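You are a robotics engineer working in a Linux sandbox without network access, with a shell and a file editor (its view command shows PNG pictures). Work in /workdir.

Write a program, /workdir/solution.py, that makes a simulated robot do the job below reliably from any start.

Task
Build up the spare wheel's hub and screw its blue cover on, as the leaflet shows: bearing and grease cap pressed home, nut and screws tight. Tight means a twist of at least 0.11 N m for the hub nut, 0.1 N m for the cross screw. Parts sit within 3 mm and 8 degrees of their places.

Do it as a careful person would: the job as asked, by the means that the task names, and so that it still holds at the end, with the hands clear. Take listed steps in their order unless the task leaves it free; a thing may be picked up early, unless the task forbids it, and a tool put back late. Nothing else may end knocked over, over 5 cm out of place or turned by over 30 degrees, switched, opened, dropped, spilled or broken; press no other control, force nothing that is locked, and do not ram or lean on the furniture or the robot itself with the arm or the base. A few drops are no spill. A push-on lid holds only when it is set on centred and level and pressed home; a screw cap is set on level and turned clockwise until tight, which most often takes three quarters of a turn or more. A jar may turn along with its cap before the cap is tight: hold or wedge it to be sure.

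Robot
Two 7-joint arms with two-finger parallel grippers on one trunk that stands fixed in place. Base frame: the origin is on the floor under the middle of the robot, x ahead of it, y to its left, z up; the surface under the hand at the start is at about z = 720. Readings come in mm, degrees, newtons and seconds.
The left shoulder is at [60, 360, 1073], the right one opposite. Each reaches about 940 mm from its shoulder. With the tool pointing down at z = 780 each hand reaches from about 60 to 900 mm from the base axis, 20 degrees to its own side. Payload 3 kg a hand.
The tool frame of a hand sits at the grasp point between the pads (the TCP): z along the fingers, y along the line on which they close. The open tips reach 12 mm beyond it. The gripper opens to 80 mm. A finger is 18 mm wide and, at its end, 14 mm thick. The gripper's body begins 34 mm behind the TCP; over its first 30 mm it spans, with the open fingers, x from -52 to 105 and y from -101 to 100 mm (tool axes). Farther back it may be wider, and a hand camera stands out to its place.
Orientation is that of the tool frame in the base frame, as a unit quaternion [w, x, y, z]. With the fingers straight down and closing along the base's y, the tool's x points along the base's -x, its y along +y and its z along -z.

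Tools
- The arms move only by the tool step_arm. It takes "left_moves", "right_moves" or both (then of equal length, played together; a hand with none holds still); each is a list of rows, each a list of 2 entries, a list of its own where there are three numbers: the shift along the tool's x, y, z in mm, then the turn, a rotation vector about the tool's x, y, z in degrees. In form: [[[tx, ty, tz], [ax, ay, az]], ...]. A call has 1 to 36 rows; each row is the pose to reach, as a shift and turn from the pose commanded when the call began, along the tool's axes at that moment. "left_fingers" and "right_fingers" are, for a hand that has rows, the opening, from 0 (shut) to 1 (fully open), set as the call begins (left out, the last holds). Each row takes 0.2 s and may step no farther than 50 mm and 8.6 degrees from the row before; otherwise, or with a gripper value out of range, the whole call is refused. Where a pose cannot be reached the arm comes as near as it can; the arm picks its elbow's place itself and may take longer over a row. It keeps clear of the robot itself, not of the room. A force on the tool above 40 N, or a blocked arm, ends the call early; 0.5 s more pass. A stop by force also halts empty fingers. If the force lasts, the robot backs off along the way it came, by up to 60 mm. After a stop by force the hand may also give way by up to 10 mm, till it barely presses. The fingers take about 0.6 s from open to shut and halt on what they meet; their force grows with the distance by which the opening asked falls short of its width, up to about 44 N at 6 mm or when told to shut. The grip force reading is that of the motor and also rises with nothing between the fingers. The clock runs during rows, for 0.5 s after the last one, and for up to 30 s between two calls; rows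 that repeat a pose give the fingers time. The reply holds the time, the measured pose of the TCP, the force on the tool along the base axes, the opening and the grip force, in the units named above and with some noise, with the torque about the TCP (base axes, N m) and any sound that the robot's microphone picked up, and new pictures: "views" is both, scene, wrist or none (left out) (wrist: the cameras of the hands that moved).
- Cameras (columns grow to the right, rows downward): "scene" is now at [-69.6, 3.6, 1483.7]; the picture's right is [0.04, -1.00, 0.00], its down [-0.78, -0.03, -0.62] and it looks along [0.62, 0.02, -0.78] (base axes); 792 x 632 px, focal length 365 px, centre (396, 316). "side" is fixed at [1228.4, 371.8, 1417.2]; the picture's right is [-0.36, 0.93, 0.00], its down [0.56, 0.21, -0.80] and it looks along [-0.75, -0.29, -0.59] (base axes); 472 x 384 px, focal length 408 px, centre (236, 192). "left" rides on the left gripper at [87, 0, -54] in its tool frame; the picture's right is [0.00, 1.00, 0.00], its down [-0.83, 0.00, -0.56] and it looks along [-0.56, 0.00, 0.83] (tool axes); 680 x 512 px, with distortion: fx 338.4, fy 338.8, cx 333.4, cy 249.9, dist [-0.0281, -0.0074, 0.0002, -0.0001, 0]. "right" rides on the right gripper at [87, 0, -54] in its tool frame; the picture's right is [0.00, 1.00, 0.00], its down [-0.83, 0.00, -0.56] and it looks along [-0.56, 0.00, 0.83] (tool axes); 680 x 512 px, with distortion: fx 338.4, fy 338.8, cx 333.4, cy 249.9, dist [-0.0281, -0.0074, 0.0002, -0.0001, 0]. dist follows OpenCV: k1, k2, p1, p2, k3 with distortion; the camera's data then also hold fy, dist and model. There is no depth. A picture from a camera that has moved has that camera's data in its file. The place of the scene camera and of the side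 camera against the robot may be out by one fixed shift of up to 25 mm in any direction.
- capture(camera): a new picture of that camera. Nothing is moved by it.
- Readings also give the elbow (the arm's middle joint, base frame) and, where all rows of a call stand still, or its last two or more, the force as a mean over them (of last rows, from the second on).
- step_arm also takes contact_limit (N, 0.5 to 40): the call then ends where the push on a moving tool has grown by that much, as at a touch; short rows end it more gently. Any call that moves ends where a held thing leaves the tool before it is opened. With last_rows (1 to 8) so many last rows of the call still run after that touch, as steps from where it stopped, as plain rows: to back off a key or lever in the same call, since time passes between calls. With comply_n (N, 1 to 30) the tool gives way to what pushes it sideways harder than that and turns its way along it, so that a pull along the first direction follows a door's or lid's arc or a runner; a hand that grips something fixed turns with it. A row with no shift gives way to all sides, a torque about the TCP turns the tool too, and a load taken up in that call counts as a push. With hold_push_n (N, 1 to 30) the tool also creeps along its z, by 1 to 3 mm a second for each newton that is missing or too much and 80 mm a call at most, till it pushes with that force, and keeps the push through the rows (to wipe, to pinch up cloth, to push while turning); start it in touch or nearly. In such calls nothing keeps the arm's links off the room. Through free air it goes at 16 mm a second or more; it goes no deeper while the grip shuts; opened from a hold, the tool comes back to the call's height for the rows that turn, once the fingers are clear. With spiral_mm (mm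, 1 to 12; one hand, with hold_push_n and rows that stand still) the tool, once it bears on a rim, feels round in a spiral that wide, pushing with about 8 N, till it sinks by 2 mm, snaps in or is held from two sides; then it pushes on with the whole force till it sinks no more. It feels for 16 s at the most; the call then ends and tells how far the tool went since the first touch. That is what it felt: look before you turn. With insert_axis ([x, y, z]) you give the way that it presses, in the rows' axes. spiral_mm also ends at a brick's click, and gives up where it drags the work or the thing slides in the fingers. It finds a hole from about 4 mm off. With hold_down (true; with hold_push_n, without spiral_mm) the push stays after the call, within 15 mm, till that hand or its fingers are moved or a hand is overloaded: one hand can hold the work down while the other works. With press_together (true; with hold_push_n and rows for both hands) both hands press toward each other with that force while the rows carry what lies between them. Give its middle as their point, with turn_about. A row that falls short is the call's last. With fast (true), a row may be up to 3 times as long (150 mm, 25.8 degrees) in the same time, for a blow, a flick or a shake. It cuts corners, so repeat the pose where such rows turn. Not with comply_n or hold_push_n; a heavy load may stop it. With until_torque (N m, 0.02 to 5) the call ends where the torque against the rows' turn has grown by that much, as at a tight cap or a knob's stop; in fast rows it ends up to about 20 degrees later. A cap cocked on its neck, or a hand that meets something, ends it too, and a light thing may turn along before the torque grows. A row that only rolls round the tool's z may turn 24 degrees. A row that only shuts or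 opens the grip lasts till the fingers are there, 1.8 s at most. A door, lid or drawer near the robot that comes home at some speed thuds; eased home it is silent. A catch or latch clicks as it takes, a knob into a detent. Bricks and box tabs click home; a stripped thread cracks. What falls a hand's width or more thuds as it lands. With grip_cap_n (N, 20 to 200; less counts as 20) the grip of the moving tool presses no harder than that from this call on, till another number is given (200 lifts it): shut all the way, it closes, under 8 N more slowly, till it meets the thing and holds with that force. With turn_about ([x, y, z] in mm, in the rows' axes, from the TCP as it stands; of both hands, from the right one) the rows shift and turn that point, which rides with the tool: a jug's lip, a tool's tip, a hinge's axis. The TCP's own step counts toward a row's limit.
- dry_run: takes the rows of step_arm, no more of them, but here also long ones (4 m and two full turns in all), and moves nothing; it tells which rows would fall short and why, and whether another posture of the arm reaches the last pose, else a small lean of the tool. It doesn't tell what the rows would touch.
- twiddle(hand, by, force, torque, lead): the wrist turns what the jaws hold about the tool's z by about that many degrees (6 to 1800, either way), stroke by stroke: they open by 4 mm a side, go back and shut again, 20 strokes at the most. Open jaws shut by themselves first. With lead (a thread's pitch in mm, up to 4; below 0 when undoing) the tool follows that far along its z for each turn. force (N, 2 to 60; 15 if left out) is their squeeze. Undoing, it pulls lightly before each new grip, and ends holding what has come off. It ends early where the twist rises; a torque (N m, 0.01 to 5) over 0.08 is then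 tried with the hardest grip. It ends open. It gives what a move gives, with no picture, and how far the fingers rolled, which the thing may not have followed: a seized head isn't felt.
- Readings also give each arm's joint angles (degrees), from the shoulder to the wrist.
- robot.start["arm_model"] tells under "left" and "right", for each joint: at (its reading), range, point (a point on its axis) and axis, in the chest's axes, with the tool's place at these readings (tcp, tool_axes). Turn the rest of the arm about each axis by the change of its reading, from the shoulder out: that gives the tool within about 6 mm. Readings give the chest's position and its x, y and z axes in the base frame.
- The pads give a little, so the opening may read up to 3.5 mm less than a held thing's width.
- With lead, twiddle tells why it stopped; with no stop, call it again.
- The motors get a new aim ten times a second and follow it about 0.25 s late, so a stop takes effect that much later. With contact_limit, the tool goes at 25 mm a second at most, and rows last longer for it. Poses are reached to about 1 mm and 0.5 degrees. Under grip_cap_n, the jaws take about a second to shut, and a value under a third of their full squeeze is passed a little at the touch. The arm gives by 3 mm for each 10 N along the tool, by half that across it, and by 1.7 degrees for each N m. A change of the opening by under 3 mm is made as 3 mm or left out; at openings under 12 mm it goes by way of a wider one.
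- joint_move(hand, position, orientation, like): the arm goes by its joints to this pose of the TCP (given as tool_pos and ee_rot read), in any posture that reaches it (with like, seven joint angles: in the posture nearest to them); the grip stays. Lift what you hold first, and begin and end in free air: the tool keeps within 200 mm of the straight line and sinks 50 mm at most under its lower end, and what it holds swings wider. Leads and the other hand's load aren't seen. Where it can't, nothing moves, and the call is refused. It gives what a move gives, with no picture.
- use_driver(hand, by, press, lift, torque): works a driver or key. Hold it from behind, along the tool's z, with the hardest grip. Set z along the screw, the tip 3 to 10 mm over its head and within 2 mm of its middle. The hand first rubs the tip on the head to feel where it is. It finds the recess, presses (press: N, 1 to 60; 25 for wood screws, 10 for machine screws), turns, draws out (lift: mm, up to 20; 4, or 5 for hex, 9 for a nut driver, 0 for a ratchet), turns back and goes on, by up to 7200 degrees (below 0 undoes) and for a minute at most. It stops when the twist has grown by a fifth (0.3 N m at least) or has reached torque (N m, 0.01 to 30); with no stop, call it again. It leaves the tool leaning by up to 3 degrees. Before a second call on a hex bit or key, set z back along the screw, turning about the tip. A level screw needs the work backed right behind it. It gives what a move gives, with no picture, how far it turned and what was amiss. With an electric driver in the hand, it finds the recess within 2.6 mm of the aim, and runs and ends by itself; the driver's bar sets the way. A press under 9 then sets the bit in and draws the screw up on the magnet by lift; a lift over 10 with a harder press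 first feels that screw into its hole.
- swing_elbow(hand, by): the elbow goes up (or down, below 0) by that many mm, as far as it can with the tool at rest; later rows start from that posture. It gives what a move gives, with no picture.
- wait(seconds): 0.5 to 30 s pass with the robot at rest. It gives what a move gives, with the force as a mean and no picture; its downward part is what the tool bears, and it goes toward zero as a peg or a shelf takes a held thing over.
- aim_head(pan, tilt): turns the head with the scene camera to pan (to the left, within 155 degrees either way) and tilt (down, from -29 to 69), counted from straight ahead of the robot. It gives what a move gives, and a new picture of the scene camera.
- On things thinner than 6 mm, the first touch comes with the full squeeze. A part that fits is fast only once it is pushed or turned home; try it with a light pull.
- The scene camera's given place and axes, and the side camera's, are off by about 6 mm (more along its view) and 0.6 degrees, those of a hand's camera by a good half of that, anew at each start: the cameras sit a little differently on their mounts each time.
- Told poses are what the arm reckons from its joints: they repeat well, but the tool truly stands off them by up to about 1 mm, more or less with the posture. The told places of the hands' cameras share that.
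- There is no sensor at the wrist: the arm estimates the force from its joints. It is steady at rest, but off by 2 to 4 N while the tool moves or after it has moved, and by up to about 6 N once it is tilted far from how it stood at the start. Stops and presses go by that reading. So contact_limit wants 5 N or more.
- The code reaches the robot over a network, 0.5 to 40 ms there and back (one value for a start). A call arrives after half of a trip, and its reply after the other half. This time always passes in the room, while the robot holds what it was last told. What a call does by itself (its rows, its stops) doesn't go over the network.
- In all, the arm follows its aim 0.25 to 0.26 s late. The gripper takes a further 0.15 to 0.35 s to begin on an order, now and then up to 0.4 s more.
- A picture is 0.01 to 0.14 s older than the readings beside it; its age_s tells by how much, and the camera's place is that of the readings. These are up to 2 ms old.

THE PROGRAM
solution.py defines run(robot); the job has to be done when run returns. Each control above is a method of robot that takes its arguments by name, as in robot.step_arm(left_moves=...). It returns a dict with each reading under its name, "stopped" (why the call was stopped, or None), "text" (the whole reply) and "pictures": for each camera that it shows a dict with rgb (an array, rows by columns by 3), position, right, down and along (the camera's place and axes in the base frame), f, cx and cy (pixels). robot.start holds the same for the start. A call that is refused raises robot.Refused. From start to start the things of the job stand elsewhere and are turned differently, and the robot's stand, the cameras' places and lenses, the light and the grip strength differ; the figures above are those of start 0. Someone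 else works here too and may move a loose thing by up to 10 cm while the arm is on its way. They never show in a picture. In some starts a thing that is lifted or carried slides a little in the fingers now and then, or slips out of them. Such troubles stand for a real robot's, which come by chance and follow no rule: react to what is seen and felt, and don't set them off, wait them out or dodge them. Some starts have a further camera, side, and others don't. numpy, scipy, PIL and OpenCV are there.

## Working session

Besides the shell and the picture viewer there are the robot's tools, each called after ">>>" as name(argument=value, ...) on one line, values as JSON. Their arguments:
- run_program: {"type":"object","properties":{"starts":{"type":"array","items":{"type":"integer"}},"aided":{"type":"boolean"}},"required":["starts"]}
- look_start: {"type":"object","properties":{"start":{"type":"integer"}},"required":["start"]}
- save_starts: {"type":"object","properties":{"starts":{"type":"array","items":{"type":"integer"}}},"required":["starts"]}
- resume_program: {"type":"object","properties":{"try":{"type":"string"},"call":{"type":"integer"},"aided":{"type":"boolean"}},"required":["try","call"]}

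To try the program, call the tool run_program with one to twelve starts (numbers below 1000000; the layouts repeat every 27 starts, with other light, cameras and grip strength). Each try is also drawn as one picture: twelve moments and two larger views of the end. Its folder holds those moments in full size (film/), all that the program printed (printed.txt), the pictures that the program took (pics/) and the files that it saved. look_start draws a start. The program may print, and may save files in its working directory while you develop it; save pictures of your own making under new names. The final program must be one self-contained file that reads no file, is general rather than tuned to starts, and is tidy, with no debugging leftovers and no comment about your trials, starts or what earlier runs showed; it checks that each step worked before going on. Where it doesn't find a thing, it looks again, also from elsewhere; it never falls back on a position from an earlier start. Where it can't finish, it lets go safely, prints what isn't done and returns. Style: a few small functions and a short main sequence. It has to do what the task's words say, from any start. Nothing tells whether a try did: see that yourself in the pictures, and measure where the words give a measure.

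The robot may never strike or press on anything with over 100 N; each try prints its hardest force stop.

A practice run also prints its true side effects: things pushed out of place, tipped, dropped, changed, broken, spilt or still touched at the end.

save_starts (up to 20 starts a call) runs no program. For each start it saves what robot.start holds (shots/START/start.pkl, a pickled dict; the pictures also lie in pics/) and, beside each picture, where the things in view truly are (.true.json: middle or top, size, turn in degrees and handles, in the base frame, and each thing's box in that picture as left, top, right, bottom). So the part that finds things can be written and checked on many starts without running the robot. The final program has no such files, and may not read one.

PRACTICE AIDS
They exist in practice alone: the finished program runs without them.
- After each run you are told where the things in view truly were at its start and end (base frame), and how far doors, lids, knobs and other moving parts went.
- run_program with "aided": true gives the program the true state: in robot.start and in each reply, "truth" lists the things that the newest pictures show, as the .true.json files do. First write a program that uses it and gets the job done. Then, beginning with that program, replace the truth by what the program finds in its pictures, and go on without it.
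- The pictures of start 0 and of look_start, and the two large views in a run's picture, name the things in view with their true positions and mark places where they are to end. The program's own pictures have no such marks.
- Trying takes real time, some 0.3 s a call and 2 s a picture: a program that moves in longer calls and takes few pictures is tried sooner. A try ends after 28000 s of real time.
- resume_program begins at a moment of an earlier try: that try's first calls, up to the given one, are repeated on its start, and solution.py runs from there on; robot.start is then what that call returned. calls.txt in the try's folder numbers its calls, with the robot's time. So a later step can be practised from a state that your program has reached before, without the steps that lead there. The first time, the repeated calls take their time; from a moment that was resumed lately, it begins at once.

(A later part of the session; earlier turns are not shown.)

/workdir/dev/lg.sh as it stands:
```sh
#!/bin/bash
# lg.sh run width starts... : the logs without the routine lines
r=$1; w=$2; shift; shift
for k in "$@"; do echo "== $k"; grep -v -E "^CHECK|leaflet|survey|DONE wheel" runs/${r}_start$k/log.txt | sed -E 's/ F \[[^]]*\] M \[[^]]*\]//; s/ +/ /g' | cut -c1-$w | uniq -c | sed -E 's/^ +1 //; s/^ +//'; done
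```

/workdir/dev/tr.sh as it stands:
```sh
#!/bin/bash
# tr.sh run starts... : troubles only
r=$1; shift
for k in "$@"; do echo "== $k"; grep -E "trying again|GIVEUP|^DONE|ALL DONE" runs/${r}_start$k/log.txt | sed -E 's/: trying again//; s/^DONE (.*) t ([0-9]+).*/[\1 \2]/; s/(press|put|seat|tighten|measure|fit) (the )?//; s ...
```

>>> run_program(starts=[2,4,6,8,9,10,11,12,13,14,15,17], aided=true)

```text
start 2: the program ran to its end; ended at 1853 s after 1069 calls; force stops 1, the hardest at 40 N; side effects: none; picture: runs/062_start2/film.png
truly, at the start (base frame, mm): spacer middle [720.0, 319.0, 737.0], turned -118.0 degrees; dust seal middle [743.0, 478.0, 735.0], turned 52.0 degrees; axle washer middle [662.0, 345.0, 743.0], turned -90.0 degrees; rubber bush middle [541.0, 517.0, 737.0], turned 63.0 degrees; rubber bush middle [762.0, 533.0, 725.0], turned -10.0 degrees; rubber bush middle [585.0, 408.0, 737.0], turned -45.0 degrees; rubber bush middle [587.0, 339.0, 737.0], turned -90.0 degrees; blue cover middle [552.0, -300.0, 772.0], turned -90.0 degrees; ball bearing middle [776.0, 351.0, 732.0], turned 27.0 degrees; hub nut middle [662.0, 405.0, 737.0], turned -90.0 degrees; grease cap middle [678.0, 511.0, 751.0], turned -90.0 degrees; cross screw middle [616.0, 488.0, 736.0], turned 112.0 degrees; cross screw middle [630.0, 437.0, 736.0], turned 50.0 degrees; cross screw middle [532.0, 386.0, 743.0], turned -90.0 degrees; cross screw middle [532.0, 339.0, 743.0], turned -90.0 degrees; spare wheel middle [537.0, 65.0, 779.0], turned -90.0 degrees
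truly, at the end (base frame, mm): spacer middle [536.0, 64.0, 798.0], turned -123.0 degrees; dust seal middle [536.0, 64.0, 797.0], turned 25.0 degrees; axle washer middle [537.0, 64.0, 805.0], turned -85.0 degrees; rubber bush middle [610.0, 139.0, 816.0], turned 18.0 degrees; rubber bush middle [462.0, -9.0, 816.0], turned 70.0 degrees; rubber bush middle [610.0, -8.0, 816.0], turned 0.0 degrees; rubber bush middle [463.0, 138.0, 816.0], turned -15.0 degrees; blue cover middle [538.0, 64.0, 837.0], turned -90.0 degrees; ball bearing middle [537.0, 65.0, 788.0], turned 4.0 degrees; hub nut middle [537.0, 65.0, 811.0], turned 34.0 degrees; grease cap middle [537.0, 65.0, 803.0], turned -30.0 degrees; cross screw middle [610.0, -9.0, 816.0], turned 122.0 degrees; cross screwdriver middle [457.0, 407.0, 747.0], turned 94.0 degrees; old engine middle [686.0, -756.0, 852.0], turned -90.0 degrees
ALL DONE t 1853.1 calls 1069

start 4: the program ran to its end; ended at 3007 s after 2401 calls; force stops 0; side effects: fw driver is still touched; picture: runs/062_start4/film.png
truly, at the start (base frame, mm): spacer middle [792.0, 399.0, 725.0], turned -159.0 degrees; dust seal middle [773.0, 460.0, 732.0], turned 166.0 degrees; axle washer middle [662.0, 345.0, 743.0], turned -90.0 degrees; rubber bush middle [674.0, 533.0, 725.0], turned -135.0 degrees; rubber bush middle [511.0, 451.0, 737.0], turned -127.0 degrees; rubber bush middle [587.0, 386.0, 737.0], turned -90.0 degrees; rubber bush middle [664.0, 403.0, 737.0], turned -69.0 degrees; blue cover middle [552.0, -300.0, 772.0], turned -90.0 degrees; ball bearing middle [722.0, 345.0, 737.0], turned -90.0 degrees; hub nut middle [816.0, 394.0, 725.0], turned 120.0 degrees; grease cap middle [665.0, 464.0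, 751.0], turned 53.0 degrees; cross screw middle [525.0, 529.0, 730.0], turned 71.0 degrees; cross screw middle [539.0, 531.0, 724.0], turned 95.0 degrees; cross screw middle [483.0, 403.0, 736.0], turned -177.0 degrees; cross screw middle [532.0, 339.0, 743.0], turned -90.0 degrees; spare wheel middle [537.0, 65.0, 779.0], turned -90.0 degrees
truly, at the end (base frame, mm): spacer middle [537.0, 64.0, 798.0], turned -154.0 degrees; dust seal middle [537.0, 64.0, 797.0], turned 163.0 degrees; axle washer middle [537.0, 64.0, 805.0], turned -85.0 degrees; rubber bush middle [464.0, -9.0, 816.0], turned -80.0 degrees; rubber bush middle [611.0, 138.0, 816.0], turned 180.0 degrees; rubber bush middle [611.0, -9.0, 816.0], turned -91.0 degrees; rubber bush middle [464.0, 138.0, 816.0], turned -6.0 degrees; blue cover middle [537.0, 65.0, 837.0], turned -90.0 degrees; ball bearing middle [537.0, 65.0, 788.0], turned -85.0 degrees; hub nut middle [537.0, 65.0, 811.0], turned -107.0 degrees; grease cap middle [537.0, 65.0, 803.0], turned 34.0 degrees; cross screw middle [770.0, 525.0, 724.0], turned 40.0 degrees; cross screw middle [611.0, -9.0, 822.0], turned -60.0 degrees; cross screwdriver middle [769.0, 469.0, 792.0], turned 55.0 degrees; leaflet middle [881.0, 95.0, 853.0], turned -89.0 degrees; old engine middle [685.0, -756.0, 852.0], turned -90.0 degrees
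GIVEUP put screw 4 in too many calls

start 6: the program ran to its end; ended at 1792 s after 1090 calls; force stops 3, the hardest at 40 N; side effects: none; picture: runs/062_start6/film.png
truly, at the start (base frame, mm): spacer middle [622.0, 313.0, 737.0], turned 132.0 degrees; dust seal middle [439.0, 510.0, 735.0], turned 147.0 degrees; axle washer middle [562.0, 345.0, 743.0], turned -90.0 degrees; rubber bush middle [492.0, 541.0, 728.0], turned -140.0 degrees; rubber bush middle [628.0, 538.0, 728.0], turned 179.0 degrees; rubber bush middle [701.0, 334.0, 728.0], turned -58.0 degrees; rubber bush middle [714.0, 364.0, 725.0], turned 174.0 degrees; blue cover middle [452.0, -300.0, 772.0], turned -90.0 degrees; ball bearing middle [559.0, 408.0, 737.0], turned 178.0 degrees; hub nut middle [720.0, 404.0, 725.0], turned -37.0 degrees; grease cap middle [554.0, 475.0, 751.0], turned -90.0 degrees; cross screw middle [470.0, 447.0, 736.0], turned 103.0 degrees; cross screw middle [375.0, 456.0, 736.0], turned -2.0 degrees; cross screw middle [432.0, 386.0, 743.0], turned -90.0 degrees; cross screw middle [432.0, 339.0, 743.0], turned -90.0 degrees; spare wheel middle [437.0, 65.0, 779.0], turned -90.0 degrees
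truly, at the end (base frame, mm): spacer middle [437.0, 65.0, 798.0], turned 138.0 degrees; dust seal middle [437.0, 64.0, 797.0], turned -139.0 degrees; axle washer middle [438.0, 65.0, 805.0], turned -85.0 degrees; blue cover middle [437.0, 64.0, 836.0], turned -90.0 degrees; ball bearing middle [438.0, 65.0, 788.0], turned 158.0 degrees; hub nut middle [438.0, 65.0, 811.0], turned 94.0 degrees; grease cap middle [438.0, 65.0, 803.0], turned -119.0 degrees; cross screw middle [511.0, -9.0, 816.0], turned 96.0 degrees; cross screwdriver middle [345.0, 386.0, 747.0], turned 90.0 degrees; old engine middle [585.0, -756.0, 852.0], turned -90.0 degrees
ALL DONE t 1791.8 calls 1089

start 8: the program ran to its end; ended at 1887 s after 1150 calls; force stops 0; side effects: fw driver is still touched; picture: runs/062_start8/film.png
truly, at the start (base frame, mm): spacer middle [676.0, 338.0, 730.0], turned 9.0 degrees; dust seal middle [650.0, 510.0, 735.0], turned -134.0 degrees; axle washer middle [562.0, 345.0, 743.0], turned -90.0 degrees; rubber bush middle [417.0, 500.0, 737.0], turned 171.0 degrees; rubber bush middle [470.0, 466.0, 737.0], turned -29.0 degrees; rubber bush middle [531.0, 404.0, 737.0], turned 163.0 degrees; rubber bush middle [566.0, 403.0, 737.0], turned -61.0 degrees; blue cover middle [452.0, -300.0, 772.0], turned -90.0 degrees; ball bearing middle [726.0, 392.0, 725.0], turned -2.0 degrees; hub nut middle [657.0, 393.0, 737.0], turned 180.0 degrees; grease cap middle [554.0, 475.0, 751.0], turned -90.0 degrees; cross screw middle [425.0, 533.0, 724.0], turned 123.0 degrees; cross screw middle [484.0, 423.0, 736.0], turned -179.0 degrees; cross screw middle [432.0, 386.0, 743.0], turned -90.0 degrees; cross screw middle [374.0,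 403.0, 736.0], turned 48.0 degrees; spare wheel middle [437.0, 65.0, 779.0], turned -90.0 degrees
truly, at the end (base frame, mm): spacer middle [436.0, 65.0, 798.0], turned -105.0 degrees; dust seal middle [436.0, 66.0, 797.0], turned -4.0 degrees; axle washer middle [436.0, 64.0, 805.0], turned -85.0 degrees; rubber bush middle [362.0, -9.0, 816.0], turned -75.0 degrees; rubber bush middle [363.0, 139.0, 816.0], turned -150.0 degrees; rubber bush middle [509.0, -9.0, 816.0], turned -137.0 degrees; blue cover middle [438.0, 65.0, 836.0], turned -90.0 degrees; ball bearing middle [436.0, 65.0, 788.0], turned -6.0 degrees; hub nut middle [436.0, 65.0, 811.0], turned -41.0 degrees; grease cap middle [436.0, 65.0, 803.0], turned -120.0 degrees; cross screw middle [363.0, -9.0, 816.0], turned 125.0 degrees; cross screw middle [510.0, 139.0, 816.0], turned -55.0 degrees; cross screw middle [510.0, -8.0, 816.0], turned 116.0 degrees; cross screwdriver middle [363.0, -6.0, 944.0], turned 140.0 degrees; spare wheel middle [436.0, 65.0, 779.0], turned -90.0 degrees; wheel board middle [432.0, 45.0, 738.0], turned -90.0 degrees
GIVEUP lay the screwdriver back it went wrong too often

start 9: the program ran to its end; ended at 1604 s after 1109 calls; force stops 1, the hardest at 40 N; side effects: none; picture: runs/062_start9/film.png
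truly, at the start (base frame, mm): spacer middle [644.0, 391.0, 737.0], turned -142.0 degrees; dust seal middle [469.0, 540.0, 735.0], turned 126.0 degrees; axle washer middle [562.0, 395.0, 743.0], turned -90.0 degrees; rubber bush middle [665.0, 517.0, 737.0], turned 94.0 degrees; rubber bush middle [618.0, 564.0, 737.0], turned 6.0 degrees; rubber bush middle [605.0, 386.0, 737.0], turned -144.0 degrees; rubber bush middle [487.0, 389.0, 737.0], turned -90.0 degrees; blue cover middle [452.0, -250.0, 772.0], turned -90.0 degrees; ball bearing middle [562.0, 453.0, 737.0], turned -50.0 degrees; hub nut middle [703.0, 452.0, 725.0], turned 152.0 degrees; grease cap middle [554.0, 525.0, 751.0], turned -90.0 degrees; cross screw middle [495.0, 588.0, 724.0], turned 37.0 degrees; cross screw middle [387.0, 526.0, 736.0], turned 108.0 degrees; cross screw middle [394.0, 458.0, 736.0], turned 91.0 degrees; cross screw middle [432.0, 389.0, 743.0], turned -90.0 degrees; cross screwdriver middle [337.0, 440.0, 747.0], turned 90.0 degrees
truly, at the end (base frame, mm): spacer middle [437.0, 115.0, 798.0], turned -144.0 degrees; dust seal middle [437.0, 115.0, 797.0], turned -123.0 degrees; axle washer middle [438.0, 116.0, 805.0], turned -85.0 degrees; rubber bush middle [364.0, 189.0, 816.0], turned 166.0 degrees; rubber bush middle [511.0, 189.0, 816.0], turned 140.0 degrees; rubber bush middle [363.0, 42.0, 816.0], turned 177.0 degrees; rubber bush middle [511.0, 41.0, 816.0], turned -55.0 degrees; blue cover middle [438.0, 115.0, 837.0], turned -90.0 degrees; ball bearing middle [437.0, 115.0, 788.0], turned -90.0 degrees; hub nut middle [437.0, 115.0, 811.0], turned 149.0 degrees; grease cap middle [437.0, 115.0, 803.0], turned -119.0 degrees; cross screw middle [653.0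, 424.0, 736.0], turned 129.0 degrees; cross screw middle [511.0, 42.0, 822.0], turned -60.0 degrees; cross screwdriver middle [340.0, 445.0, 747.0], turned 90.0 degrees; spare wheel middle [437.0, 115.0, 779.0], turned -90.0 degrees; wheel board middle [432.0, 95.0, 738.0], turned -90.0 degrees
GIVEUP put screw 4 in it went wrong too often

start 10: the program ran to its end; ended at 1489 s after 908 calls; force stops 1, the hardest at 40 N; side effects: none; picture: runs/062_start10/film.png
truly, at the start (base frame, mm): spacer middle [647.0, 504.0, 737.0], turned 95.0 degrees; dust seal middle [661.0, 574.0, 735.0], turned -71.0 degrees; axle washer middle [562.0, 445.0, 743.0], turned -90.0 degrees; rubber bush middle [611.0, 616.0, 737.0], turned 18.0 degrees; rubber bush middle [491.0, 545.0, 737.0], turned -131.0 degrees; rubber bush middle [487.0, 486.0, 737.0], turned -90.0 degrees; rubber bush middle [487.0, 439.0, 737.0], turned -90.0 degrees; blue cover middle [452.0, -200.0, 772.0], turned -90.0 degrees; ball bearing middle [630.0, 421.0, 737.0], turned 48.0 degrees; hub nut middle [547.0, 490.0, 737.0], turned -68.0 degrees; grease cap middle [554.0, 575.0, 751.0], turned -90.0 degrees; cross screw middle [390.0, 514.0, 736.0], turned 75.0 degrees; cross screw middle [424.0, 604.0, 736.0], turned -167.0 degrees; cross screw middle [432.0, 486.0, 743.0], turned -90.0 degrees; cross screw middle [432.0, 439.0, 743.0], turned -90.0 degrees; cross screwdriver middle [337.0, 490.0, 747.0], turned 90.0 degrees
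truly, at the end (base frame, mm): spacer middle [437.0, 165.0, 798.0], turned 96.0 degrees; dust seal middle [437.0, 165.0, 797.0], turned -106.0 degrees; axle washer middle [437.0, 165.0, 805.0], turned -90.0 degrees; rubber bush middle [363.0, 92.0, 816.0], turned 154.0 degrees; rubber bush middle [510.0, 239.0, 816.0], turned 179.0 degrees; rubber bush middle [363.0, 238.0, 816.0], turned -28.0 degrees; rubber bush middle [510.0, 91.0, 816.0], turned -30.0 degrees; blue cover middle [438.0, 165.0, 836.0], turned -90.0 degrees; ball bearing middle [437.0, 165.0, 788.0], turned 52.0 degrees; hub nut middle [437.0, 165.0, 811.0], turned 57.0 degrees; grease cap middle [437.0, 165.0, 803.0], turned -95.0 degrees; cross screw middle [510.0, 91.0, 816.0], turned 80.0 degrees; cross screwdriver middle [332.0, 489.0, 745.0], turned 95.0 degrees; old engine middle [585.0, -656.0, 852.0], turned -90.0 degrees
ALL DONE t 1488.8 calls 907

start 11: the program ran to its end; ended at 1514 s after 942 calls; force stops 0; side effects: none; picture: runs/062_start11/film.png
truly, at the start (base frame, mm): spacer middle [750.0, 367.0, 725.0], turned -167.0 degrees; dust seal middle [688.0, 556.0, 735.0], turned -106.0 degrees; axle washer middle [612.0, 395.0, 743.0], turned -90.0 degrees; rubber bush middle [534.0, 568.0, 737.0], turned -145.0 degrees; rubber bush middle [564.0, 490.0, 737.0], turned 111.0 degrees; rubber bush middle [576.0, 451.0, 737.0], turned -8.0 degrees; rubber bush middle [730.0, 431.0, 725.0], turned -55.0 degrees; blue cover middle [502.0, -250.0, 772.0], turned -90.0 degrees; ball bearing middle [672.0, 395.0, 737.0], turned -90.0 degrees; hub nut middle [582.0, 357.0, 737.0], turned -170.0 degrees; grease cap middle [481.0, 571.0, 751.0], turned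 2.0 degrees; cross screw middle [456.0, 479.0, 736.0], turned -69.0 degrees; cross screw middle [482.0, 483.0, 743.0], turned -90.0 degrees; cross screw middle [482.0, 436.0, 743.0], turned -90.0 degrees; cross screw middle [482.0, 389.0, 743.0], turned -90.0 degrees; spare wheel middle [487.0, 115.0, 779.0], turned -90.0 degrees
truly, at the end (base frame, mm): spacer middle [486.0, 114.0, 798.0], turned -167.0 degrees; dust seal middle [486.0, 114.0, 797.0], turned -142.0 degrees; axle washer middle [486.0, 115.0, 805.0], turned -89.0 degrees; rubber bush middle [413.0, 41.0, 816.0], turned -21.0 degrees; rubber bush middle [413.0, 189.0, 816.0], turned 117.0 degrees; rubber bush middle [560.0, 42.0, 816.0], turned 52.0 degrees; rubber bush middle [560.0, 189.0, 816.0], turned -10.0 degrees; blue cover middle [488.0, 115.0, 836.0], turned -90.0 degrees; ball bearing middle [487.0, 115.0, 788.0], turned -92.0 degrees; hub nut middle [487.0, 115.0, 811.0], turned 20.0 degrees; grease cap middle [487.0, 115.0, 803.0], turned 122.0 degrees; cross screw middle [560.0, 188.0, 816.0], turned -137.0 degrees; cross screw middle [560.0, 41.0, 816.0], turned -25.0 degrees; cross screw middle [413.0, 188.0, 816.0], turned 157.0 degrees; cross screwdriver middle [379.0, 439.0, 745.0], turned 96.0 degrees; old engine middle [635.0, -706.0, 852.0], turned -90.0 degrees
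ALL DONE t 1514.4 calls 942

start 12: the program ran to its end; ended at 1712 s after 1075 calls; force stops 0; side effects: none; picture: runs/062_start12/film.png
truly, at the start (base frame, mm): spacer middle [794.0, 384.0, 725.0], turned 123.0 degrees; dust seal middle [529.0, 569.0, 735.0], turned 85.0 degrees; axle washer middle [662.0, 395.0, 743.0], turned -90.0 degrees; rubber bush middle [775.0, 528.0, 725.0], turned -10.0 degrees; rubber bush middle [775.0, 578.0, 725.0], turned -149.0 degrees; rubber bush middle [587.0, 436.0, 737.0], turned -90.0 degrees; rubber bush middle [707.0, 354.0, 737.0], turned 179.0 degrees; blue cover middle [552.0, -250.0, 772.0], turned -90.0 degrees; ball bearing middle [722.0, 395.0, 737.0], turned -90.0 degrees; hub nut middle [669.0, 443.0, 737.0], turned 179.0 degrees; grease cap middle [676.0, 553.0, 751.0], turned -123.0 degrees; cross screw middle [603.0, 524.0, 736.0], turned 20.0 degrees; cross screw middle [636.0, 470.0, 736.0], turned 60.0 degrees; cross screw middle [532.0, 436.0, 743.0], turned -90.0 degrees; cross screw middle [532.0, 389.0, 743.0], turned -90.0 degrees; spare wheel middle [537.0, 115.0, 779.0], turned -90.0 degrees
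truly, at the end (base frame, mm): spacer middle [537.0, 115.0, 798.0], turned 123.0 degrees; dust seal middle [537.0, 115.0, 797.0], turned 26.0 degrees; axle washer middle [536.0, 114.0, 805.0], turned -90.0 degrees; rubber bush middle [610.0, 188.0, 816.0], turned 30.0 degrees; rubber bush middle [464.0, 41.0, 816.0], turned -5.0 degrees; rubber bush middle [610.0, 41.0, 816.0], turned 7.0 degrees; rubber bush middle [463.0, 189.0, 816.0], turned -55.0 degrees; blue cover middle [538.0, 114.0, 837.0], turned -90.0 degrees; ball bearing middle [537.0, 115.0, 788.0], turned -102.0 degrees; hub nut middle [537.0, 115.0, 811.0], turned 168.0 degrees; grease cap middle [537.0, 115.0, 803.0], turned -143.0 degrees; cross screw middle [611.0, 41.0, 816.0], turned 88.0 degrees; cross screwdriver middle [448.0, 437.0, 747.0], turned 90.0 degrees; old engine middle [686.0, -706.0, 852.0], turned -90.0 degrees
ALL DONE t 1711.6 calls 1075

start 13: the program ran to its end; ended at 1660 s after 1019 calls; force stops 2, the hardest at 40 N; side effects: none; picture: runs/062_start13/film.png
truly, at the start (base frame, mm): spacer middle [830.0, 404.0, 725.0], turned -99.0 degrees; dust seal middle [757.0, 499.0, 735.0], turned -105.0 degrees; axle washer middle [662.0, 345.0, 743.0], turned -90.0 degrees; rubber bush middle [738.0, 451.0, 737.0], turned 36.0 degrees; rubber bush middle [502.0, 519.0, 737.0], turned 16.0 degrees; rubber bush middle [652.0, 381.0, 737.0], turned -82.0 degrees; rubber bush middle [703.0, 332.0, 737.0], turned -126.0 degrees; blue cover middle [552.0, -300.0, 772.0], turned -90.0 degrees; ball bearing middle [764.0, 383.0, 737.0], turned -21.0 degrees; hub nut middle [797.0, 323.0, 725.0], turned -179.0 degrees; grease cap middle [647.0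, 505.0, 751.0], turned -115.0 degrees; cross screw middle [481.0, 443.0, 736.0], turned 25.0 degrees; cross screw middle [550.0, 521.0, 736.0], turned 139.0 degrees; cross screw middle [532.0, 386.0, 743.0], turned -90.0 degrees; cross screw middle [492.0, 406.0, 736.0], turned -119.0 degrees; spare wheel middle [537.0, 65.0, 779.0], turned -90.0 degrees
truly, at the end (base frame, mm): spacer middle [536.0, 65.0, 798.0], turned -97.0 degrees; dust seal middle [536.0, 65.0, 797.0], turned -118.0 degrees; axle washer middle [537.0, 64.0, 805.0], turned -96.0 degrees; rubber bush middle [609.0, -9.0, 816.0], turned 53.0 degrees; rubber bush middle [610.0, 138.0, 816.0], turned -30.0 degrees; rubber bush middle [462.0, -9.0, 816.0], turned -122.0 degrees; rubber bush middle [463.0, 138.0, 816.0], turned 148.0 degrees; blue cover middle [538.0, 65.0, 837.0], turned -90.0 degrees; ball bearing middle [537.0, 64.0, 788.0], turned -21.0 degrees; hub nut middle [537.0, 64.0, 811.0], turned -104.0 degrees; grease cap middle [537.0, 64.0, 803.0], turned -139.0 degrees; cross screw middle [610.0, -9.0, 816.0], turned 122.0 degrees; cross screwdriver middle [440.0, 389.0, 747.0], turned 89.0 degrees; old engine middle [686.0, -756.0, 852.0], turned -90.0 degrees
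ALL DONE t 1660.0 calls 1019

start 14: the program ran to its end; ended at 1800 s after 1152 calls; force stops 1, the hardest at 40 N; side effects: none; picture: runs/062_start14/film.png
truly, at the start (base frame, mm): spacer middle [742.0, 393.0, 737.0], turned -170.0 degrees; dust seal middle [735.0, 451.0, 735.0], turned -163.0 degrees; axle washer middle [662.0, 345.0, 743.0], turned -90.0 degrees; rubber bush middle [503.0, 479.0, 737.0], turned -78.0 degrees; rubber bush middle [552.0, 440.0, 737.0], turned -98.0 degrees; rubber bush middle [671.0, 306.0, 737.0], turned 147.0 degrees; rubber bush middle [615.0, 409.0, 737.0], turned 92.0 degrees; blue cover middle [552.0, -300.0, 772.0], turned -90.0 degrees; ball bearing middle [740.0, 326.0, 737.0], turned -90.0 degrees; hub nut middle [662.0, 405.0, 737.0], turned -90.0 degrees; grease cap middle [648.0, 523.0, 751.0], turned -24.0 degrees; cross screw middle [530.0, 531.0, 730.0], turned 112.0 degrees; cross screw middle [499.0, 413.0, 736.0], turned 36.0 degrees; cross screw middle [532.0, 386.0, 743.0], turned -90.0 degrees; cross screw middle [574.0, 409.0, 736.0], turned 113.0 degrees; spare wheel middle [537.0, 65.0, 779.0], turned -90.0 degrees
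truly, at the end (base frame, mm): spacer middle [537.0, 65.0, 798.0], turned -164.0 degrees; dust seal middle [537.0, 65.0, 797.0], turned -179.0 degrees; axle washer middle [537.0, 65.0, 805.0], turned -85.0 degrees; rubber bush middle [610.0, 138.0, 816.0], turned -84.0 degrees; rubber bush middle [463.0, -9.0, 816.0], turned -101.0 degrees; rubber bush middle [463.0, 139.0, 816.0], turned -152.0 degrees; rubber bush middle [610.0, -8.0, 816.0], turned 157.0 degrees; blue cover middle [539.0, 65.0, 837.0], turned -90.0 degrees; ball bearing middle [537.0, 65.0, 788.0], turned -85.0 degrees; hub nut middle [537.0, 65.0, 811.0], turned -106.0 degrees; grease cap middle [537.0, 65.0, 803.0], turned 117.0 degrees; cross screw middle [610.0, -9.0, 817.0], turned 120.0 degrees; cross screw middle [464.0, 138.0, 817.0], turned -127.0 degrees; cross screwdriver middle [444.0, 395.0, 747.0], turned 91.0 degrees; old engine middle [685.0, -756.0, 852.0], turned -90.0 degrees
ALL DONE t 1799.9 calls 1152

start 15: the program ran to its end; ended at 1670 s after 1028 calls; force stops 0; side effects: none; picture: runs/062_start15/film.png
truly, at the start (base frame, mm): spacer middle [684.0, 432.0, 725.0], turned -111.0 degrees; dust seal middle [647.0, 506.0, 735.0], turned -19.0 degrees; axle washer middle [562.0, 395.0, 743.0], turned -90.0 degrees; rubber bush middle [449.0, 463.0, 737.0], turned -78.0 degrees; rubber bush middle [414.0, 574.0, 737.0], turned 179.0 degrees; rubber bush middle [598.0, 410.0, 737.0], turned -165.0 degrees; rubber bush middle [631.0, 423.0, 737.0], turned -2.0 degrees; blue cover middle [452.0, -250.0, 772.0], turned -90.0 degrees; ball bearing middle [650.0, 376.0, 737.0], turned -130.0 degrees; hub nut middle [597.0, 454.0, 737.0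], turned 114.0 degrees; grease cap middle [568.0, 560.0, 751.0], turned -49.0 degrees; cross screw middle [405.0, 489.0, 736.0], turned -25.0 degrees; cross screw middle [495.0, 481.0, 736.0], turned -148.0 degrees; cross screw middle [396.0, 457.0, 736.0], turned -10.0 degrees; cross screw middle [432.0, 389.0, 743.0], turned -90.0 degrees; spare wheel middle [437.0, 115.0, 779.0], turned -90.0 degrees
truly, at the end (base frame, mm): spacer middle [437.0, 115.0, 798.0], turned -106.0 degrees; dust seal middle [438.0, 116.0, 797.0], turned 25.0 degrees; axle washer middle [437.0, 114.0, 805.0], turned -95.0 degrees; rubber bush middle [511.0, 189.0, 816.0], turned -132.0 degrees; rubber bush middle [363.0, 41.0, 816.0], turned 180.0 degrees; rubber bush middle [364.0, 188.0, 816.0], turned -90.0 degrees; rubber bush middle [511.0, 42.0, 816.0], turned 71.0 degrees; blue cover middle [438.0, 116.0, 837.0], turned -90.0 degrees; ball bearing middle [437.0, 115.0, 788.0], turned -125.0 degrees; hub nut middle [437.0, 115.0, 811.0], turned -50.0 degrees; grease cap middle [437.0, 115.0, 803.0], turned 76.0 degrees; cross screw middle [364.0, 42.0, 816.0], turned 74.0 degrees; cross screw middle [511.0, 189.0, 816.0], turned 17.0 degrees; cross screw middle [364.0, 189.0, 816.0], turned 179.0 degrees; cross screw middle [511.0, 42.0, 816.0], turned 70.0 degrees; cross screwdriver middle [341.0, 439.0, 747.0], turned 90.0 degrees
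ALL DONE t 1670.4 calls 1025

start 17: the program ran to its end; ended at 1540 s after 940 calls; force stops 2, the hardest at 40 N; side effects: none; picture: runs/062_start17/film.png
truly, at the start (base frame, mm): spacer middle [622.0, 405.0, 737.0], turned -90.0 degrees; dust seal middle [645.0, 456.0, 735.0], turned 22.0 degrees; axle washer middle [562.0, 345.0, 743.0], turned -90.0 degrees; rubber bush middle [665.0, 503.0, 737.0], turned -164.0 degrees; rubber bush middle [401.0, 421.0, 737.0], turned 115.0 degrees; rubber bush middle [487.0, 386.0, 737.0], turned -90.0 degrees; rubber bush middle [713.0, 354.0, 725.0], turned -93.0 degrees; blue cover middle [452.0, -300.0, 772.0], turned -90.0 degrees; ball bearing middle [610.0, 326.0, 737.0], turned -63.0 degrees; hub nut middle [701.0, 398.0, 725.0], turned -19.0 degrees; grease cap middle [554.0, 475.0, 751.0], turned -90.0 degrees; cross screw middle [402.0, 493.0, 736.0], turned 163.0 degrees; cross screw middle [446.0, 530.0, 730.0], turned 94.0 degrees; cross screw middle [432.0, 386.0, 743.0], turned -90.0 degrees; cross screw middle [432.0, 339.0, 743.0], turned -90.0 degrees; spare wheel middle [437.0, 65.0, 779.0], turned -90.0 degrees
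truly, at the end (base frame, mm): spacer middle [438.0, 64.0, 798.0], turned -85.0 degrees; dust seal middle [438.0, 64.0, 797.0], turned 55.0 degrees; axle washer middle [438.0, 64.0, 805.0], turned -85.0 degrees; rubber bush middle [510.0, -9.0, 816.0], turned -123.0 degrees; rubber bush middle [511.0, 138.0, 816.0], turned 90.0 degrees; rubber bush middle [364.0, -9.0, 816.0], turned -119.0 degrees; rubber bush middle [363.0, 138.0, 816.0], turned -63.0 degrees; blue cover middle [439.0, 64.0, 837.0], turned -90.0 degrees; ball bearing middle [437.0, 65.0, 788.0], turned -67.0 degrees; hub nut middle [437.0, 65.0, 811.0], turned -152.0 degrees; grease cap middle [437.0, 65.0, 803.0], turned -122.0 degrees; cross screw middle [511.0, -9.0, 816.0], turned 25.0 degrees; cross screwdriver middle [340.0, 387.0, 747.0], turned 90.0 degrees; old engine middle [585.0, -756.0, 852.0], turned -90.0 degrees
ALL DONE t 1539.5 calls 939
```

```bash
cd /workdir; dev/tr.sh 062 2 4 6 8 9 10 11 12 13 14 15 17
```

```text
== 2
[bush 3 544];the screwdriver lies elsewhere;[run screw 4 down 1442];the screwdriver lies elsewhere;[screw 4 1808];a part slipped out;the screwdriver lies elsewhere;[draw the hand back 1852];ALL DONE t 1853.1 calls 1069;
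== 4
[screw 1 1351];the screw lies elsewhere;[screw 2 1469];the screw lies elsewhere;[screw 3 1599];GIVEUP screw 4 in too many calls;
== 6
[draw the hand back 1791];ALL DONE t 1791.8 calls 1089;
== 8
[screw 1 718];the screw lies elsewhere;[screw 2 818];the screw lies elsewhere;[screw 3 946];the screwdriver lies elsewhere;[run screw 4 down 1617];2 the screwdriver lies elsewhere;the left arm found no way;[screw 4 1886];12 the left arm found no way;GIVEUP lay the screwdriver back it went wrong too often;
== 9
[screw 1 685];the left arm found no way;a part slipped out;2 the screw lies elsewhere;a part slipped out;[screw 2 896];the screwdriver lies elsewhere;[screw 3 1244];a part slipped out;the fingers missed the screw;the left arm found no way;9 the fingers missed the screw;GIVEUP screw 4 in it went wrong too often;
== 10
[hub nut 361];the grease cap lies elsewhere;[screw 3 755];the screw lies elsewhere;[draw the hand back 1488];ALL DONE t 1488.8 calls 907;
== 11
[wheel 21];the bearing lies elsewhere;[run screw 4 down 1287];the screwdriver lies elsewhere;[draw the hand back 1513];ALL DONE t 1514.4 calls 942;
== 12
[draw the hand back 1710];ALL DONE t 1711.6 calls 1075;
== 13
[spacer 142];a finger met something beside the dust seal;[hub nut 389];2 the grease cap lies elsewhere;[screw 2 761];the screw lies elsewhere;[screw 3 881];the screw lies elsewhere;[draw the hand back 1659];ALL DONE t 1660.0 calls 1019;
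== 14
[grease cap 422];the rubber bush lies elsewhere;[screw 3 811];the screwdriver lies elsewhere;[draw the hand back 1799];ALL DONE t 1799.9 calls 1152;
== 15
[screw 3 891];the screw lies elsewhere;[run screw 4 down 1414];the left arm found no way;[draw the hand back 1669];ALL DONE t 1670.4 calls 1025;
== 17
[grease cap 377];the rubber bush lies elsewhere;[bush 3 494];the rubber bush lies elsewhere;[screw 3 750];the screw lies elsewhere;[run screw 4 down 1263];the screwdriver lies elsewhere;[lay the screwdriver back 1530];the left arm was stopped on its way;[draw the hand back 1538];ALL DONE t 1539.5 calls 939;
```

```bash
cd /workdir; dev/lg.sh 062 170 4 | sed -n '/DONE put screw 3/,$p' | head -50;  echo; dev/lg.sh 062 220 8 | sed -n '/DONE tighten screw 3/,$p' | head -24
```

```text
DONE put screw 3 in t 1599.2 [([73.6, 73.0, 821.9], 0, -109.0), ([-73.4, 73.0, 821.9], 0, 45.0), ([73.6, -74.0, 821.9], 0, -60.0)]
again t 1606.7 True screwdriver(-97,310|86|1.33) err [ -1. -13.1 -2.7]/22 0.56 0.00 [0.6 0.1]
grip screwdriver sq 1 pitch 9 w 33.5 t 1612.8 [441.6 316.9 751.5] op 31.5 | 
point down (np.float64(0.7434725815428784), np.float64(60.0))
POSTURE [ 37. -0. -33. 154. 19. 35. -101.] [-14. -0. 14. 0. -0. -0. 0.] None
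swivel t 1635.3 [648. 255.8 952.7] op 31.4 | 
tip [ 1.79 0.08 178.09] 0.22
tip touch t 1644.3 [619. 396.2 908. ] op 31.4 | stopped in row 19 (left hand): the force on the tool changed by as much as was asked; the 
tip [ 2.59 0.28 176.29] 0.16
driver mid in tool [ 5. 0.3 73.6] model [ 1.1 0.1 75.1] op 31.4 86 -125.0
RAKE [('screw', array([231., 462., 724.]), 80)]
tip [215.9 476.6 721.1] F [ 0.3 -0.3 0.8] None scre(232,462,24|81,40)
tip [240.4 477.8 721.8] F [ 0.7 -0.3 2.3] None scre(232,462,24|81,40)
tip [246.9 472.1 722.6] F [-0.4 1.1 0.7] None scre(232,462,24|81,40)
tip [275.5 464.7 720.7] F [-1.5 -0.5 1.1] None scre(232,462,24|81,40)
tip [ 2.79 0.48 176.29] 0.26
look_for ['screw'] [275. 465. 721.] ['screw(231,461|80|1.16) err [-0.3 -0.9 0.6]/81']
RAKE [('screw', array([231., 461., 724.]), 80)]
tip [216.2 478. 721.9] F [ 0.8 -1. 2.9] None scre(232,462,24|81,40)
tip [239.8 477.2 722.2] F [ 1.3 -0.8 1.8] None scre(232,462,24|81,40)
tip [247.6 471.1 720.4] F [0.3 0.9 0. ] None scre(232,462,24|81,40)
tip [275.4 466.6 721.6] F [0.5 1.3 0.6] None scre(232,462,24|81,40)
tip [ 2.19 1.08 176.3 ] 0.24
look_for ['screw'] [275. 467. 722.] ['screw(231,461|80|1.17) err [-0.5 -0.3 0.6]/81']
RAKE [('screw', array([231., 462., 724.]), 80)]
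tip [216. 478.2 722.4] F [ 0.2 -0.5 -0.3] None scre(232,462,24|81,40)
tip [238.7 477.5 721.8] F [1.1 0. 2.2] None scre(232,462,24|81,40)
tip [248.3 471.5 720.3] F [ 0.4 -1.3 1.4] None scre(232,462,24|81,40)
tip [274.2 465. 721.8] F [-0.7 0.9 1.5] None scre(232,462,24|81,40)
tip [ 2.59 0.28 176.29] 0.24
look_for ['screw'] [274. 465. 722.] ['screw(230,461|80|1.11) err [-0.9 -0.6 0.6]/81']
RAKE [('screw', array([231., 461., 724.]), 80)]
tip [215.8 477.4 721.8] F [-0.1 1.5 -0.8] None scre(232,462,24|81,40)
tip [239.2 477.4 720.6] F [-1.1 -0.1 0.9] None scre(232,461,24|81,40)
tip [247.5 470.9 721. ] F [ 1. -0.1 1.4] None scre(232,461,24|81,40)
tip [275.2 465. 721.1] F [-1.1 1.7 1. ] None scre(232,461,24|81,40)
tip [ 2.39 0.48 176.29] 0.26
look_for ['screw'] [275. 465. 721.] ['screw(231,461|80|1.15) err [-0.1 0.2 0.6]/81']
RAKE [('screw', array([232., 461., 724.]), 80)]
tip [215.7 477.8 721.6] F [ 1.9 -0.7 0.9] None scre(232,461,24|81,40)
tip [240.1 477.3 722.4] F [-0.9 1. -1.4] None scre(232,461,24|81,40)
tip [247.4 471.4 720.8] F [-0.5 1.7 0.9] None scre(232,461,24|81,40)
tip [274.1 465.5 721.2] F [ 0. -0.7 1.2] None scre(232,461,24|81,40)
tip [ 1.99 0.88 176.3 ] 0.25
look_for ['screw'] [274. 465. 721.] ['screw(231,461|80|1.17) err [-0.3 0.2 0.6]/81']
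RAKE [('screw', array([231., 461., 724.]), 80)]
tip [217.1 477.7 722. ] F [ 0. -0.1 2.9] None scre(232,461,24|81,40)
tip [238.4 476.7 720.2] F [ 2.2 -1.5 0.6] None scre(232,461,24|81,40)
tip [247.9 471.9 721.7] F [2.2 0.1 1.3] None scre(232,461,24|81,40)
tip [273.6 465.4 721.6] F [0.1 0.3 0.8] None scre(232,461,24|81,40)

DONE tighten screw 3 t 1845.2 
head [-73.39 -73.08 827. ]
tip [ 6.17 2.35 174.1 ] 0.04
STOP call 1145 the twist has grown left [365.6, -4.4, 996.9] [0.1, 2.0, 2.3] [52.3, -7.0, -2.8, 138.7, 2.6, 47.7, -28.9] _run_module_as_main>_run_code><module>>run>persist>tighten
driven [ 0.69 4.31 -4.27] t 1884.0 [365.6 -4.4 996.9] op 34.2 | turned: 20.0 ; stopped: the twist has grown
[([-72.4, -74.0, 816.0], 0, 125.0), ([74.6, 74.0, 816.0], 0, -55.0), ([74.6, -73.0, 816.0], 0, 116.0)]
DONE tighten screw 4 t 1886.3 
12 the left arm found no way: trying again
GIVEUP lay the screwdriver back it went wrong too often
```

```bash
cd /workdir; dev/lg.sh 062 190 9 | sed -n '/DONE put screw 1/,$p' | cut -c1-190 | head -110
```

```text
DONE put screw 1 in t 685.3 [([74.0, -73.9, 822.1], 0, -60.0)]
again t 694.3 True screw(-42,342|80|1.26) err [0.6 0.3 0.6]/80 0.91 0.00 [ 1.4 -0.5]
grip screw sq 1 pitch 30 w 10.6 t 702.0 [387.3 453.6 747.6] op 9.4 | 
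set down screw True [ 2. 281. 755.]
REFUSED it found no way there; nothing moved [ 477. 375. 1101.] [ -2. -24. 0. 139. 0. 65. -72.]
REFUSED it found no way there; nothing moved [ 477. 376. 1100.] [ -2. -24. -0. 139. -0. 65. -2.]
REFUSED it found no way there; nothing moved [ 477. 376. 1100.] [ -0. -24. -2. 139. -1. 65. -142.]
the left arm found no way: trying again
set down screw True [ 2. 281. 755.]
REFUSED it found no way there; nothing moved [477. 376. 900.] [ -6. -4. 3. 153. 0. 31. -72.]
REFUSED it found no way there; nothing moved [ 477. 376. 1010.] [ -3. -18. 1. 148. 0. 50. -72.]
REFUSED it found no way there; nothing moved [ 477. 176. 1100.] [ 27. -17. -3. 133. -1. 64. -46.]
REFUSED it found no way there; nothing moved [ 477. 375. 1101.] [ -2. -24. 0. 139. 0. 65. -72.]
REFUSED it found no way there; nothing moved [ 477. 176. 1010.] [ 27. -11. -4. 141. -1. 50. -46.]
STOP call 477 stopped in row 1 (left hand): the held thing left the tool; the commanded pose i left [438.4, 396.7, 767.7] [0.2, -1.6, 0.4] [-18.1, 32.7, 2.6, 126.2, 22.3, 68.7, 12.3] recover
a part slipped out: trying again
look_for ['screw'] [ -5. 274. 757.] ['screw(-7,278|25|0.98) err [-1.9 4.8 0.1]/10']
look_for ['screw'] [ -8. 279. 743.] ['screw(-8,279|25|0.96) err [-2.1 5.7 0.1]/10']
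again t 743.1 False screw(-7,278|25|0.98) err [-1.9 4.8 0.1]/10 0.65 0.51 [2.7 0.7]
the screw lies elsewhere: trying again
again t 752.0 True screw(-7,279|25|0.96) err [-1.4 5.3 0.1]/10 0.69 0.00 [ 1.9 -0.8]
grip screw sq 1 pitch 4 w 10.6 t 763.3 [430.4 392.1 759.6] op 9.4 | 
set down screw True [ -3. 277. 761.]
spiral 4.5 t 774.5 [434.4 393.4 765.8] op 9.2 | stopped in row 11 (left hand): the force on the tool changed by as much as was asked; the 
look_for ['screw'] [ -5. 274. 743.] ['screw(-9,261|80|1.14) err [ 0.1 0.9 -4.4]/46']
again t 791.4 False screw(-4,274|0|1.00) err [ 1.1 -0.1 -0.1]/10 0.64 0.00 [-3.7 -1.6]
the screw lies elsewhere: trying again
again t 800.1 True screw(-50,410|80|1.31) err [-0.5 0.4 0.6]/80 1.42 1.30 [-0. -0.2]
grip screw sq 0 pitch 5 w 23.1 t 809.0 [386.7 526.4 746. ] op 21.0 | 
set down screw False [ 80. 330. 747.]
POSTURE [ 5. -4. -7. 153. -1. 31. 68.] [ 25. 19. -31. 5. 34. -21. -30.] stopped (left hand):
STOP call 540 stopped (left hand): the held thing left the tool; the commanded pose is now the left [418.1, 476.4, 798.1] [2.4, -1.9, -1.6] [30.0, 15.4, -37.7, 158.3, 33.3, 9.9, 38.2] set_do
a part slipped out: trying again
look_for ['screw'] [-19. 360. 789.] ['screw(-30,372|80|1.48) err [-0.6 0.3 0.6]/80']
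again t 832.8 True screw(-30,372|80|1.48) err [-0.6 0.6 0.6]/80 0.80 0.00 [0.1 0.8]
grip screw sq 1 pitch 30 w 10.6 t 840.6 [416.9 487.3 748. ] op 9.2 | 
set down screw True [ 4. 323. 757.]
again t 864.9 True screw(-5,321|0|1.00) err [-0.1 0.5 -0.1]/0 0.87 0.00 [-0.6 1.3]
grip screw sq 1 pitch 0 w 10.6 t 875.4 [432. 437.3 759.1] op 9.7 | 
hole [ 1.31 -1.05 -0. ] 0.5588235294117647
spiral 9.8 t 890.5 [365. 188.5 847.4] op 9.7 | stopped in row 2 (left hand): the force on the tool changed by as much as was asked; the c
STOP call 597 stopped in row 3 (left hand): the force on the tool passed its limit at 40 N (th left [364.4, 187.5, 835.9] [-0.1, 0.7, -1.1] [28.3, -0.8, 1.3, 164.9, 0.3, 16.0, -30.8] <module
screw in -1.7 t 894.0 [364.8 187.4 835.9] op 9.2 | 
DONE put screw 2 in t 896.5 [([-73.0, 73.0, 822.1], 0, 5.0), ([74.0, -73.9, 822.1], 0, -60.0)]
POSTURE [ 12. 2. -13. 169. 31. 20. -120.] [-14. -0. 13. 0. -1. -1. 1.] None
POSTURE [ -9. 4. 9. 150. 152. -27. 100.] [ 11. 0. -12. -0. 2. 0. -2.] None
look_for ['screwdriver'] [-100. 311. 744.] ['screwdriver(-100,311|86|1.29) err [ -0. -12.8 -2.7]/0']
again t 918.4 False screwdriver(-99,310|87|1.51) err [ 0.3 -13.1 -2.7]/0 0.45 0.00 [-0.2 0.8]
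the screwdriver lies elsewhere: trying again
again t 931.2 True screwdriver(-100,311|86|1.29) err [ -0. -12.4 -2.7]/0 0.42 0.00 [-0.1 1. ]
grip screwdriver sq 1 pitch 9 w 33.5 t 937.8 [337.1 368.7 751.4] op 32.9 | 
point down (np.float64(1.2348161501865245), np.float64(52.5))
REFUSED it found no way there; nothing moved [676. 428. 910.] [ 21. 22. -27. 123. -51. 21. 96.]
swivel t 959.8 [570.8 289.5 951.6] op 31.4 | 
tip [ 1.92 -1.68 177.62] 0.27
tip touch t 969.6 [517.1 447.8 907.4] op 31.4 | stopped in row 19 (left hand): the force on the tool changed by as much as was asked; the 
tip [ 2.52 -1.68 175.69] 0.33
driver mid in tool [ 5.8 -0.6 72.6] model [ 1. -0.7 74.5] op 31.4 86 -122.0
RAKE [('screw', array([ 58., 473., 725.]), 80), ('screw', array([ -9., 262., 737.]), 80)]
tip [150.4 476.7 720.7] F [ 1.4 -0.7 0.1] None scre(147,480,24|81,-100)
tip [239.6 478. 722.7] F [ 1.2 -2. -0.2] None scre(233,478,24|80,-85)
tip [247.6 472.8 723.1] F [ 2. -1.1 0.5] None scre(237,476,24|81,-80)
tip [275.4 465.6 722.2] F [ 0.9 -3.7 3.6] None scre(237,476,24|81,-80)
tip [ 0.52 -2.28 175.71] 0.14
look_for ['screw'] [275. 466. 722.] ['screw(236,476|80|1.24) err [-0.5 0.6 0.6]/81']
RAKE [('screw', array([236., 477., 725.]), 80), ('screw', array([ -9., 262., 737.]), 80)]
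tip [256.1 474. 721.3] F [ 0.2 -0.9 0.2] None scre(270,475,24|81,-68)
tip [ 0.92 -1.28 175.71] 0.26
look_for ['screw'] [256. 474. 721.] ['screw(269,475|80|1.31) err [-0.7 0.5 0.6]/81']
RAKE [('screw', array([269., 476., 725.]), 80), ('screw', array([ -9., 262., 737.]), 80)]
tip [289.7 472.9 721.6] F [ 0.5 -0.2 -1.8] None scre(280,462,24|80,58)
tip [ 1.12 -0.88 175.71] 0.14
look_for ['screw'] [290. 473. 722.] ['screw(279,462|80|1.40) err [-0.6 0.6 0.6]/80']
RAKE [('screw', array([ -9., 262., 737.]), 80)]
tip [-29.7 254.1 733.6] F [ 1.5 -2.2 -0.2] None scre(-30,248,36|80,-148)
tip [ 0.72 -1.08 175.71] 0.15
look_for ['screw'] [-30. 254. 734.] ['screw(-29,248|80|1.29) err [0.2 1.2 0.6]/80']
RAKE []
swivel t 1084.8 [339.2 369.2 753.1] op 31.4 | 
POSTURE [-10. 4. 10. 150. 152. -27. 100.] [ 12. -0. -12. -0. 2. 0. -2.] None
look_for ['screwdriver'] [-100. 312. 744.] ['screwdriver(-98,316|87|1.32) err [ -1.2 -12.1 -2.7]/22']
again t 1111.5 True screw(-30,248|80|1.29) err [-0. 1.5 0.6]/80 1.03 0.00 [-0.5 0.6]
grip screw sq 0 pitch 29 w 23.1 t 1117.8 [407. 365.1 748.1] op 21.0 | 
set down screw False [ 79. 330. 750.]
look_for ['screw'] [ 80. 330. 736.] ['screw(80,330|80|1.45) err [-0.4 0.2 0.6]/80']
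again t 1145.9 True screw(80,330|80|1.45) err [-0.3 0.1 0.6]/80 1.07 0.00 [ 0.1 -0.5]
grip screw sq 1 pitch 25 w 10.6 t 1155.7 [512.2 440.3 747.4] op 9.4 | 
set down screw False [ 88. 330. 749.]
look_for ['screw'] [ 80. 330. 736.] ['screw(78,330|80|1.46) err [-0.2 0.1 0.6]/80']
again t 1189.2 True screw(78,330|80|1.46) err [-0.3 0.4 0.6]/80 0.73 0.00 [-0.3 0.7]
grip screw sq 1 pitch 30 w 10.6 t 1197.7 [527.8 446.3 748.6] op 9.2 | 
set down screw True [ 2. 281. 759.]
again t 1222.2 True screw(-5,274|0|1.00) err [-0.1 0.3 -0.1]/0 0.89 0.00 [-0.6 0.8]
grip screw sq 1 pitch 0 w 10.6 t 1227.3 [431.7 392.7 759.3] op 9.5 | 
hole [ 0.75 -1.61 0. ] 0.5588235294117647
screw in 0.1 t 1241.8 [511.1 190.3 837.9] op 9.4 | stopped in row 7 (left hand): the force on the tool changed by as much as was asked; the c
DONE put screw 3 in t 1244.5 [([-73.0, 73.0, 822.1], 0, 5.0), ([74.0, 72.1, 822.1], 0, -129.0), ([74.0, -73.9, 822.1], 0, -60.0)]
again t 1253.3 True screw(279,462|80|1.40) err [-0.4 0.4 0.6]/80 0.80 0.00 [ 0.5 -0.3]
grip screw sq 0 pitch 33 w 23.0 t 1264.8 [716.7 576.6 735.6] op 21.0 | 
set down screw False [ 99. 339. 749.]
2 REFUSED it found no way there; nothing moved [536. 455. 777.] [ 14. 28. -26. 133. -123. 10. -200.]
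REFUSED it found no way there; nothing moved [536. 455. 777.] [ 19. 30. -31. 132. -125. 8. -196.]
REFUSED it found no way there; nothing moved [536. 455. 777.] [ 14. 28. -26. 133. -123. 10. -200.]
REFUSED it found no way there; nothing moved [536. 455. 777.] [ 27. 33. -37. 130. -131. 4. -186.]
STOP call 847 stopped (left hand): the held thing left the tool; the commanded pose is now the left [494.8, 366.4, 1158.2] [0.6, -1.7, 0.5] [2.8, -21.9, -4.2, 128.4, 1.4, 74.6, -78.6] set_do
a part slipped out: trying again
look_for ['screw'] [ 57. 254. 1148.] []
POSTURE [ 37. -3. -7. 141. 26. 52. 52.] [-13. 0. 13. -0. 1. 0. -0.] None
POSTURE [ 63. 1. -29. 135. -6. 65. -12.] [-38. -0. 38. 0. -1. -0. 0.] None
again t 1301.8 True screw(-59,192|125|0.35) err [ 13.4 119.2 13.1]/0 0.00 0.00 [0. 0.]
```

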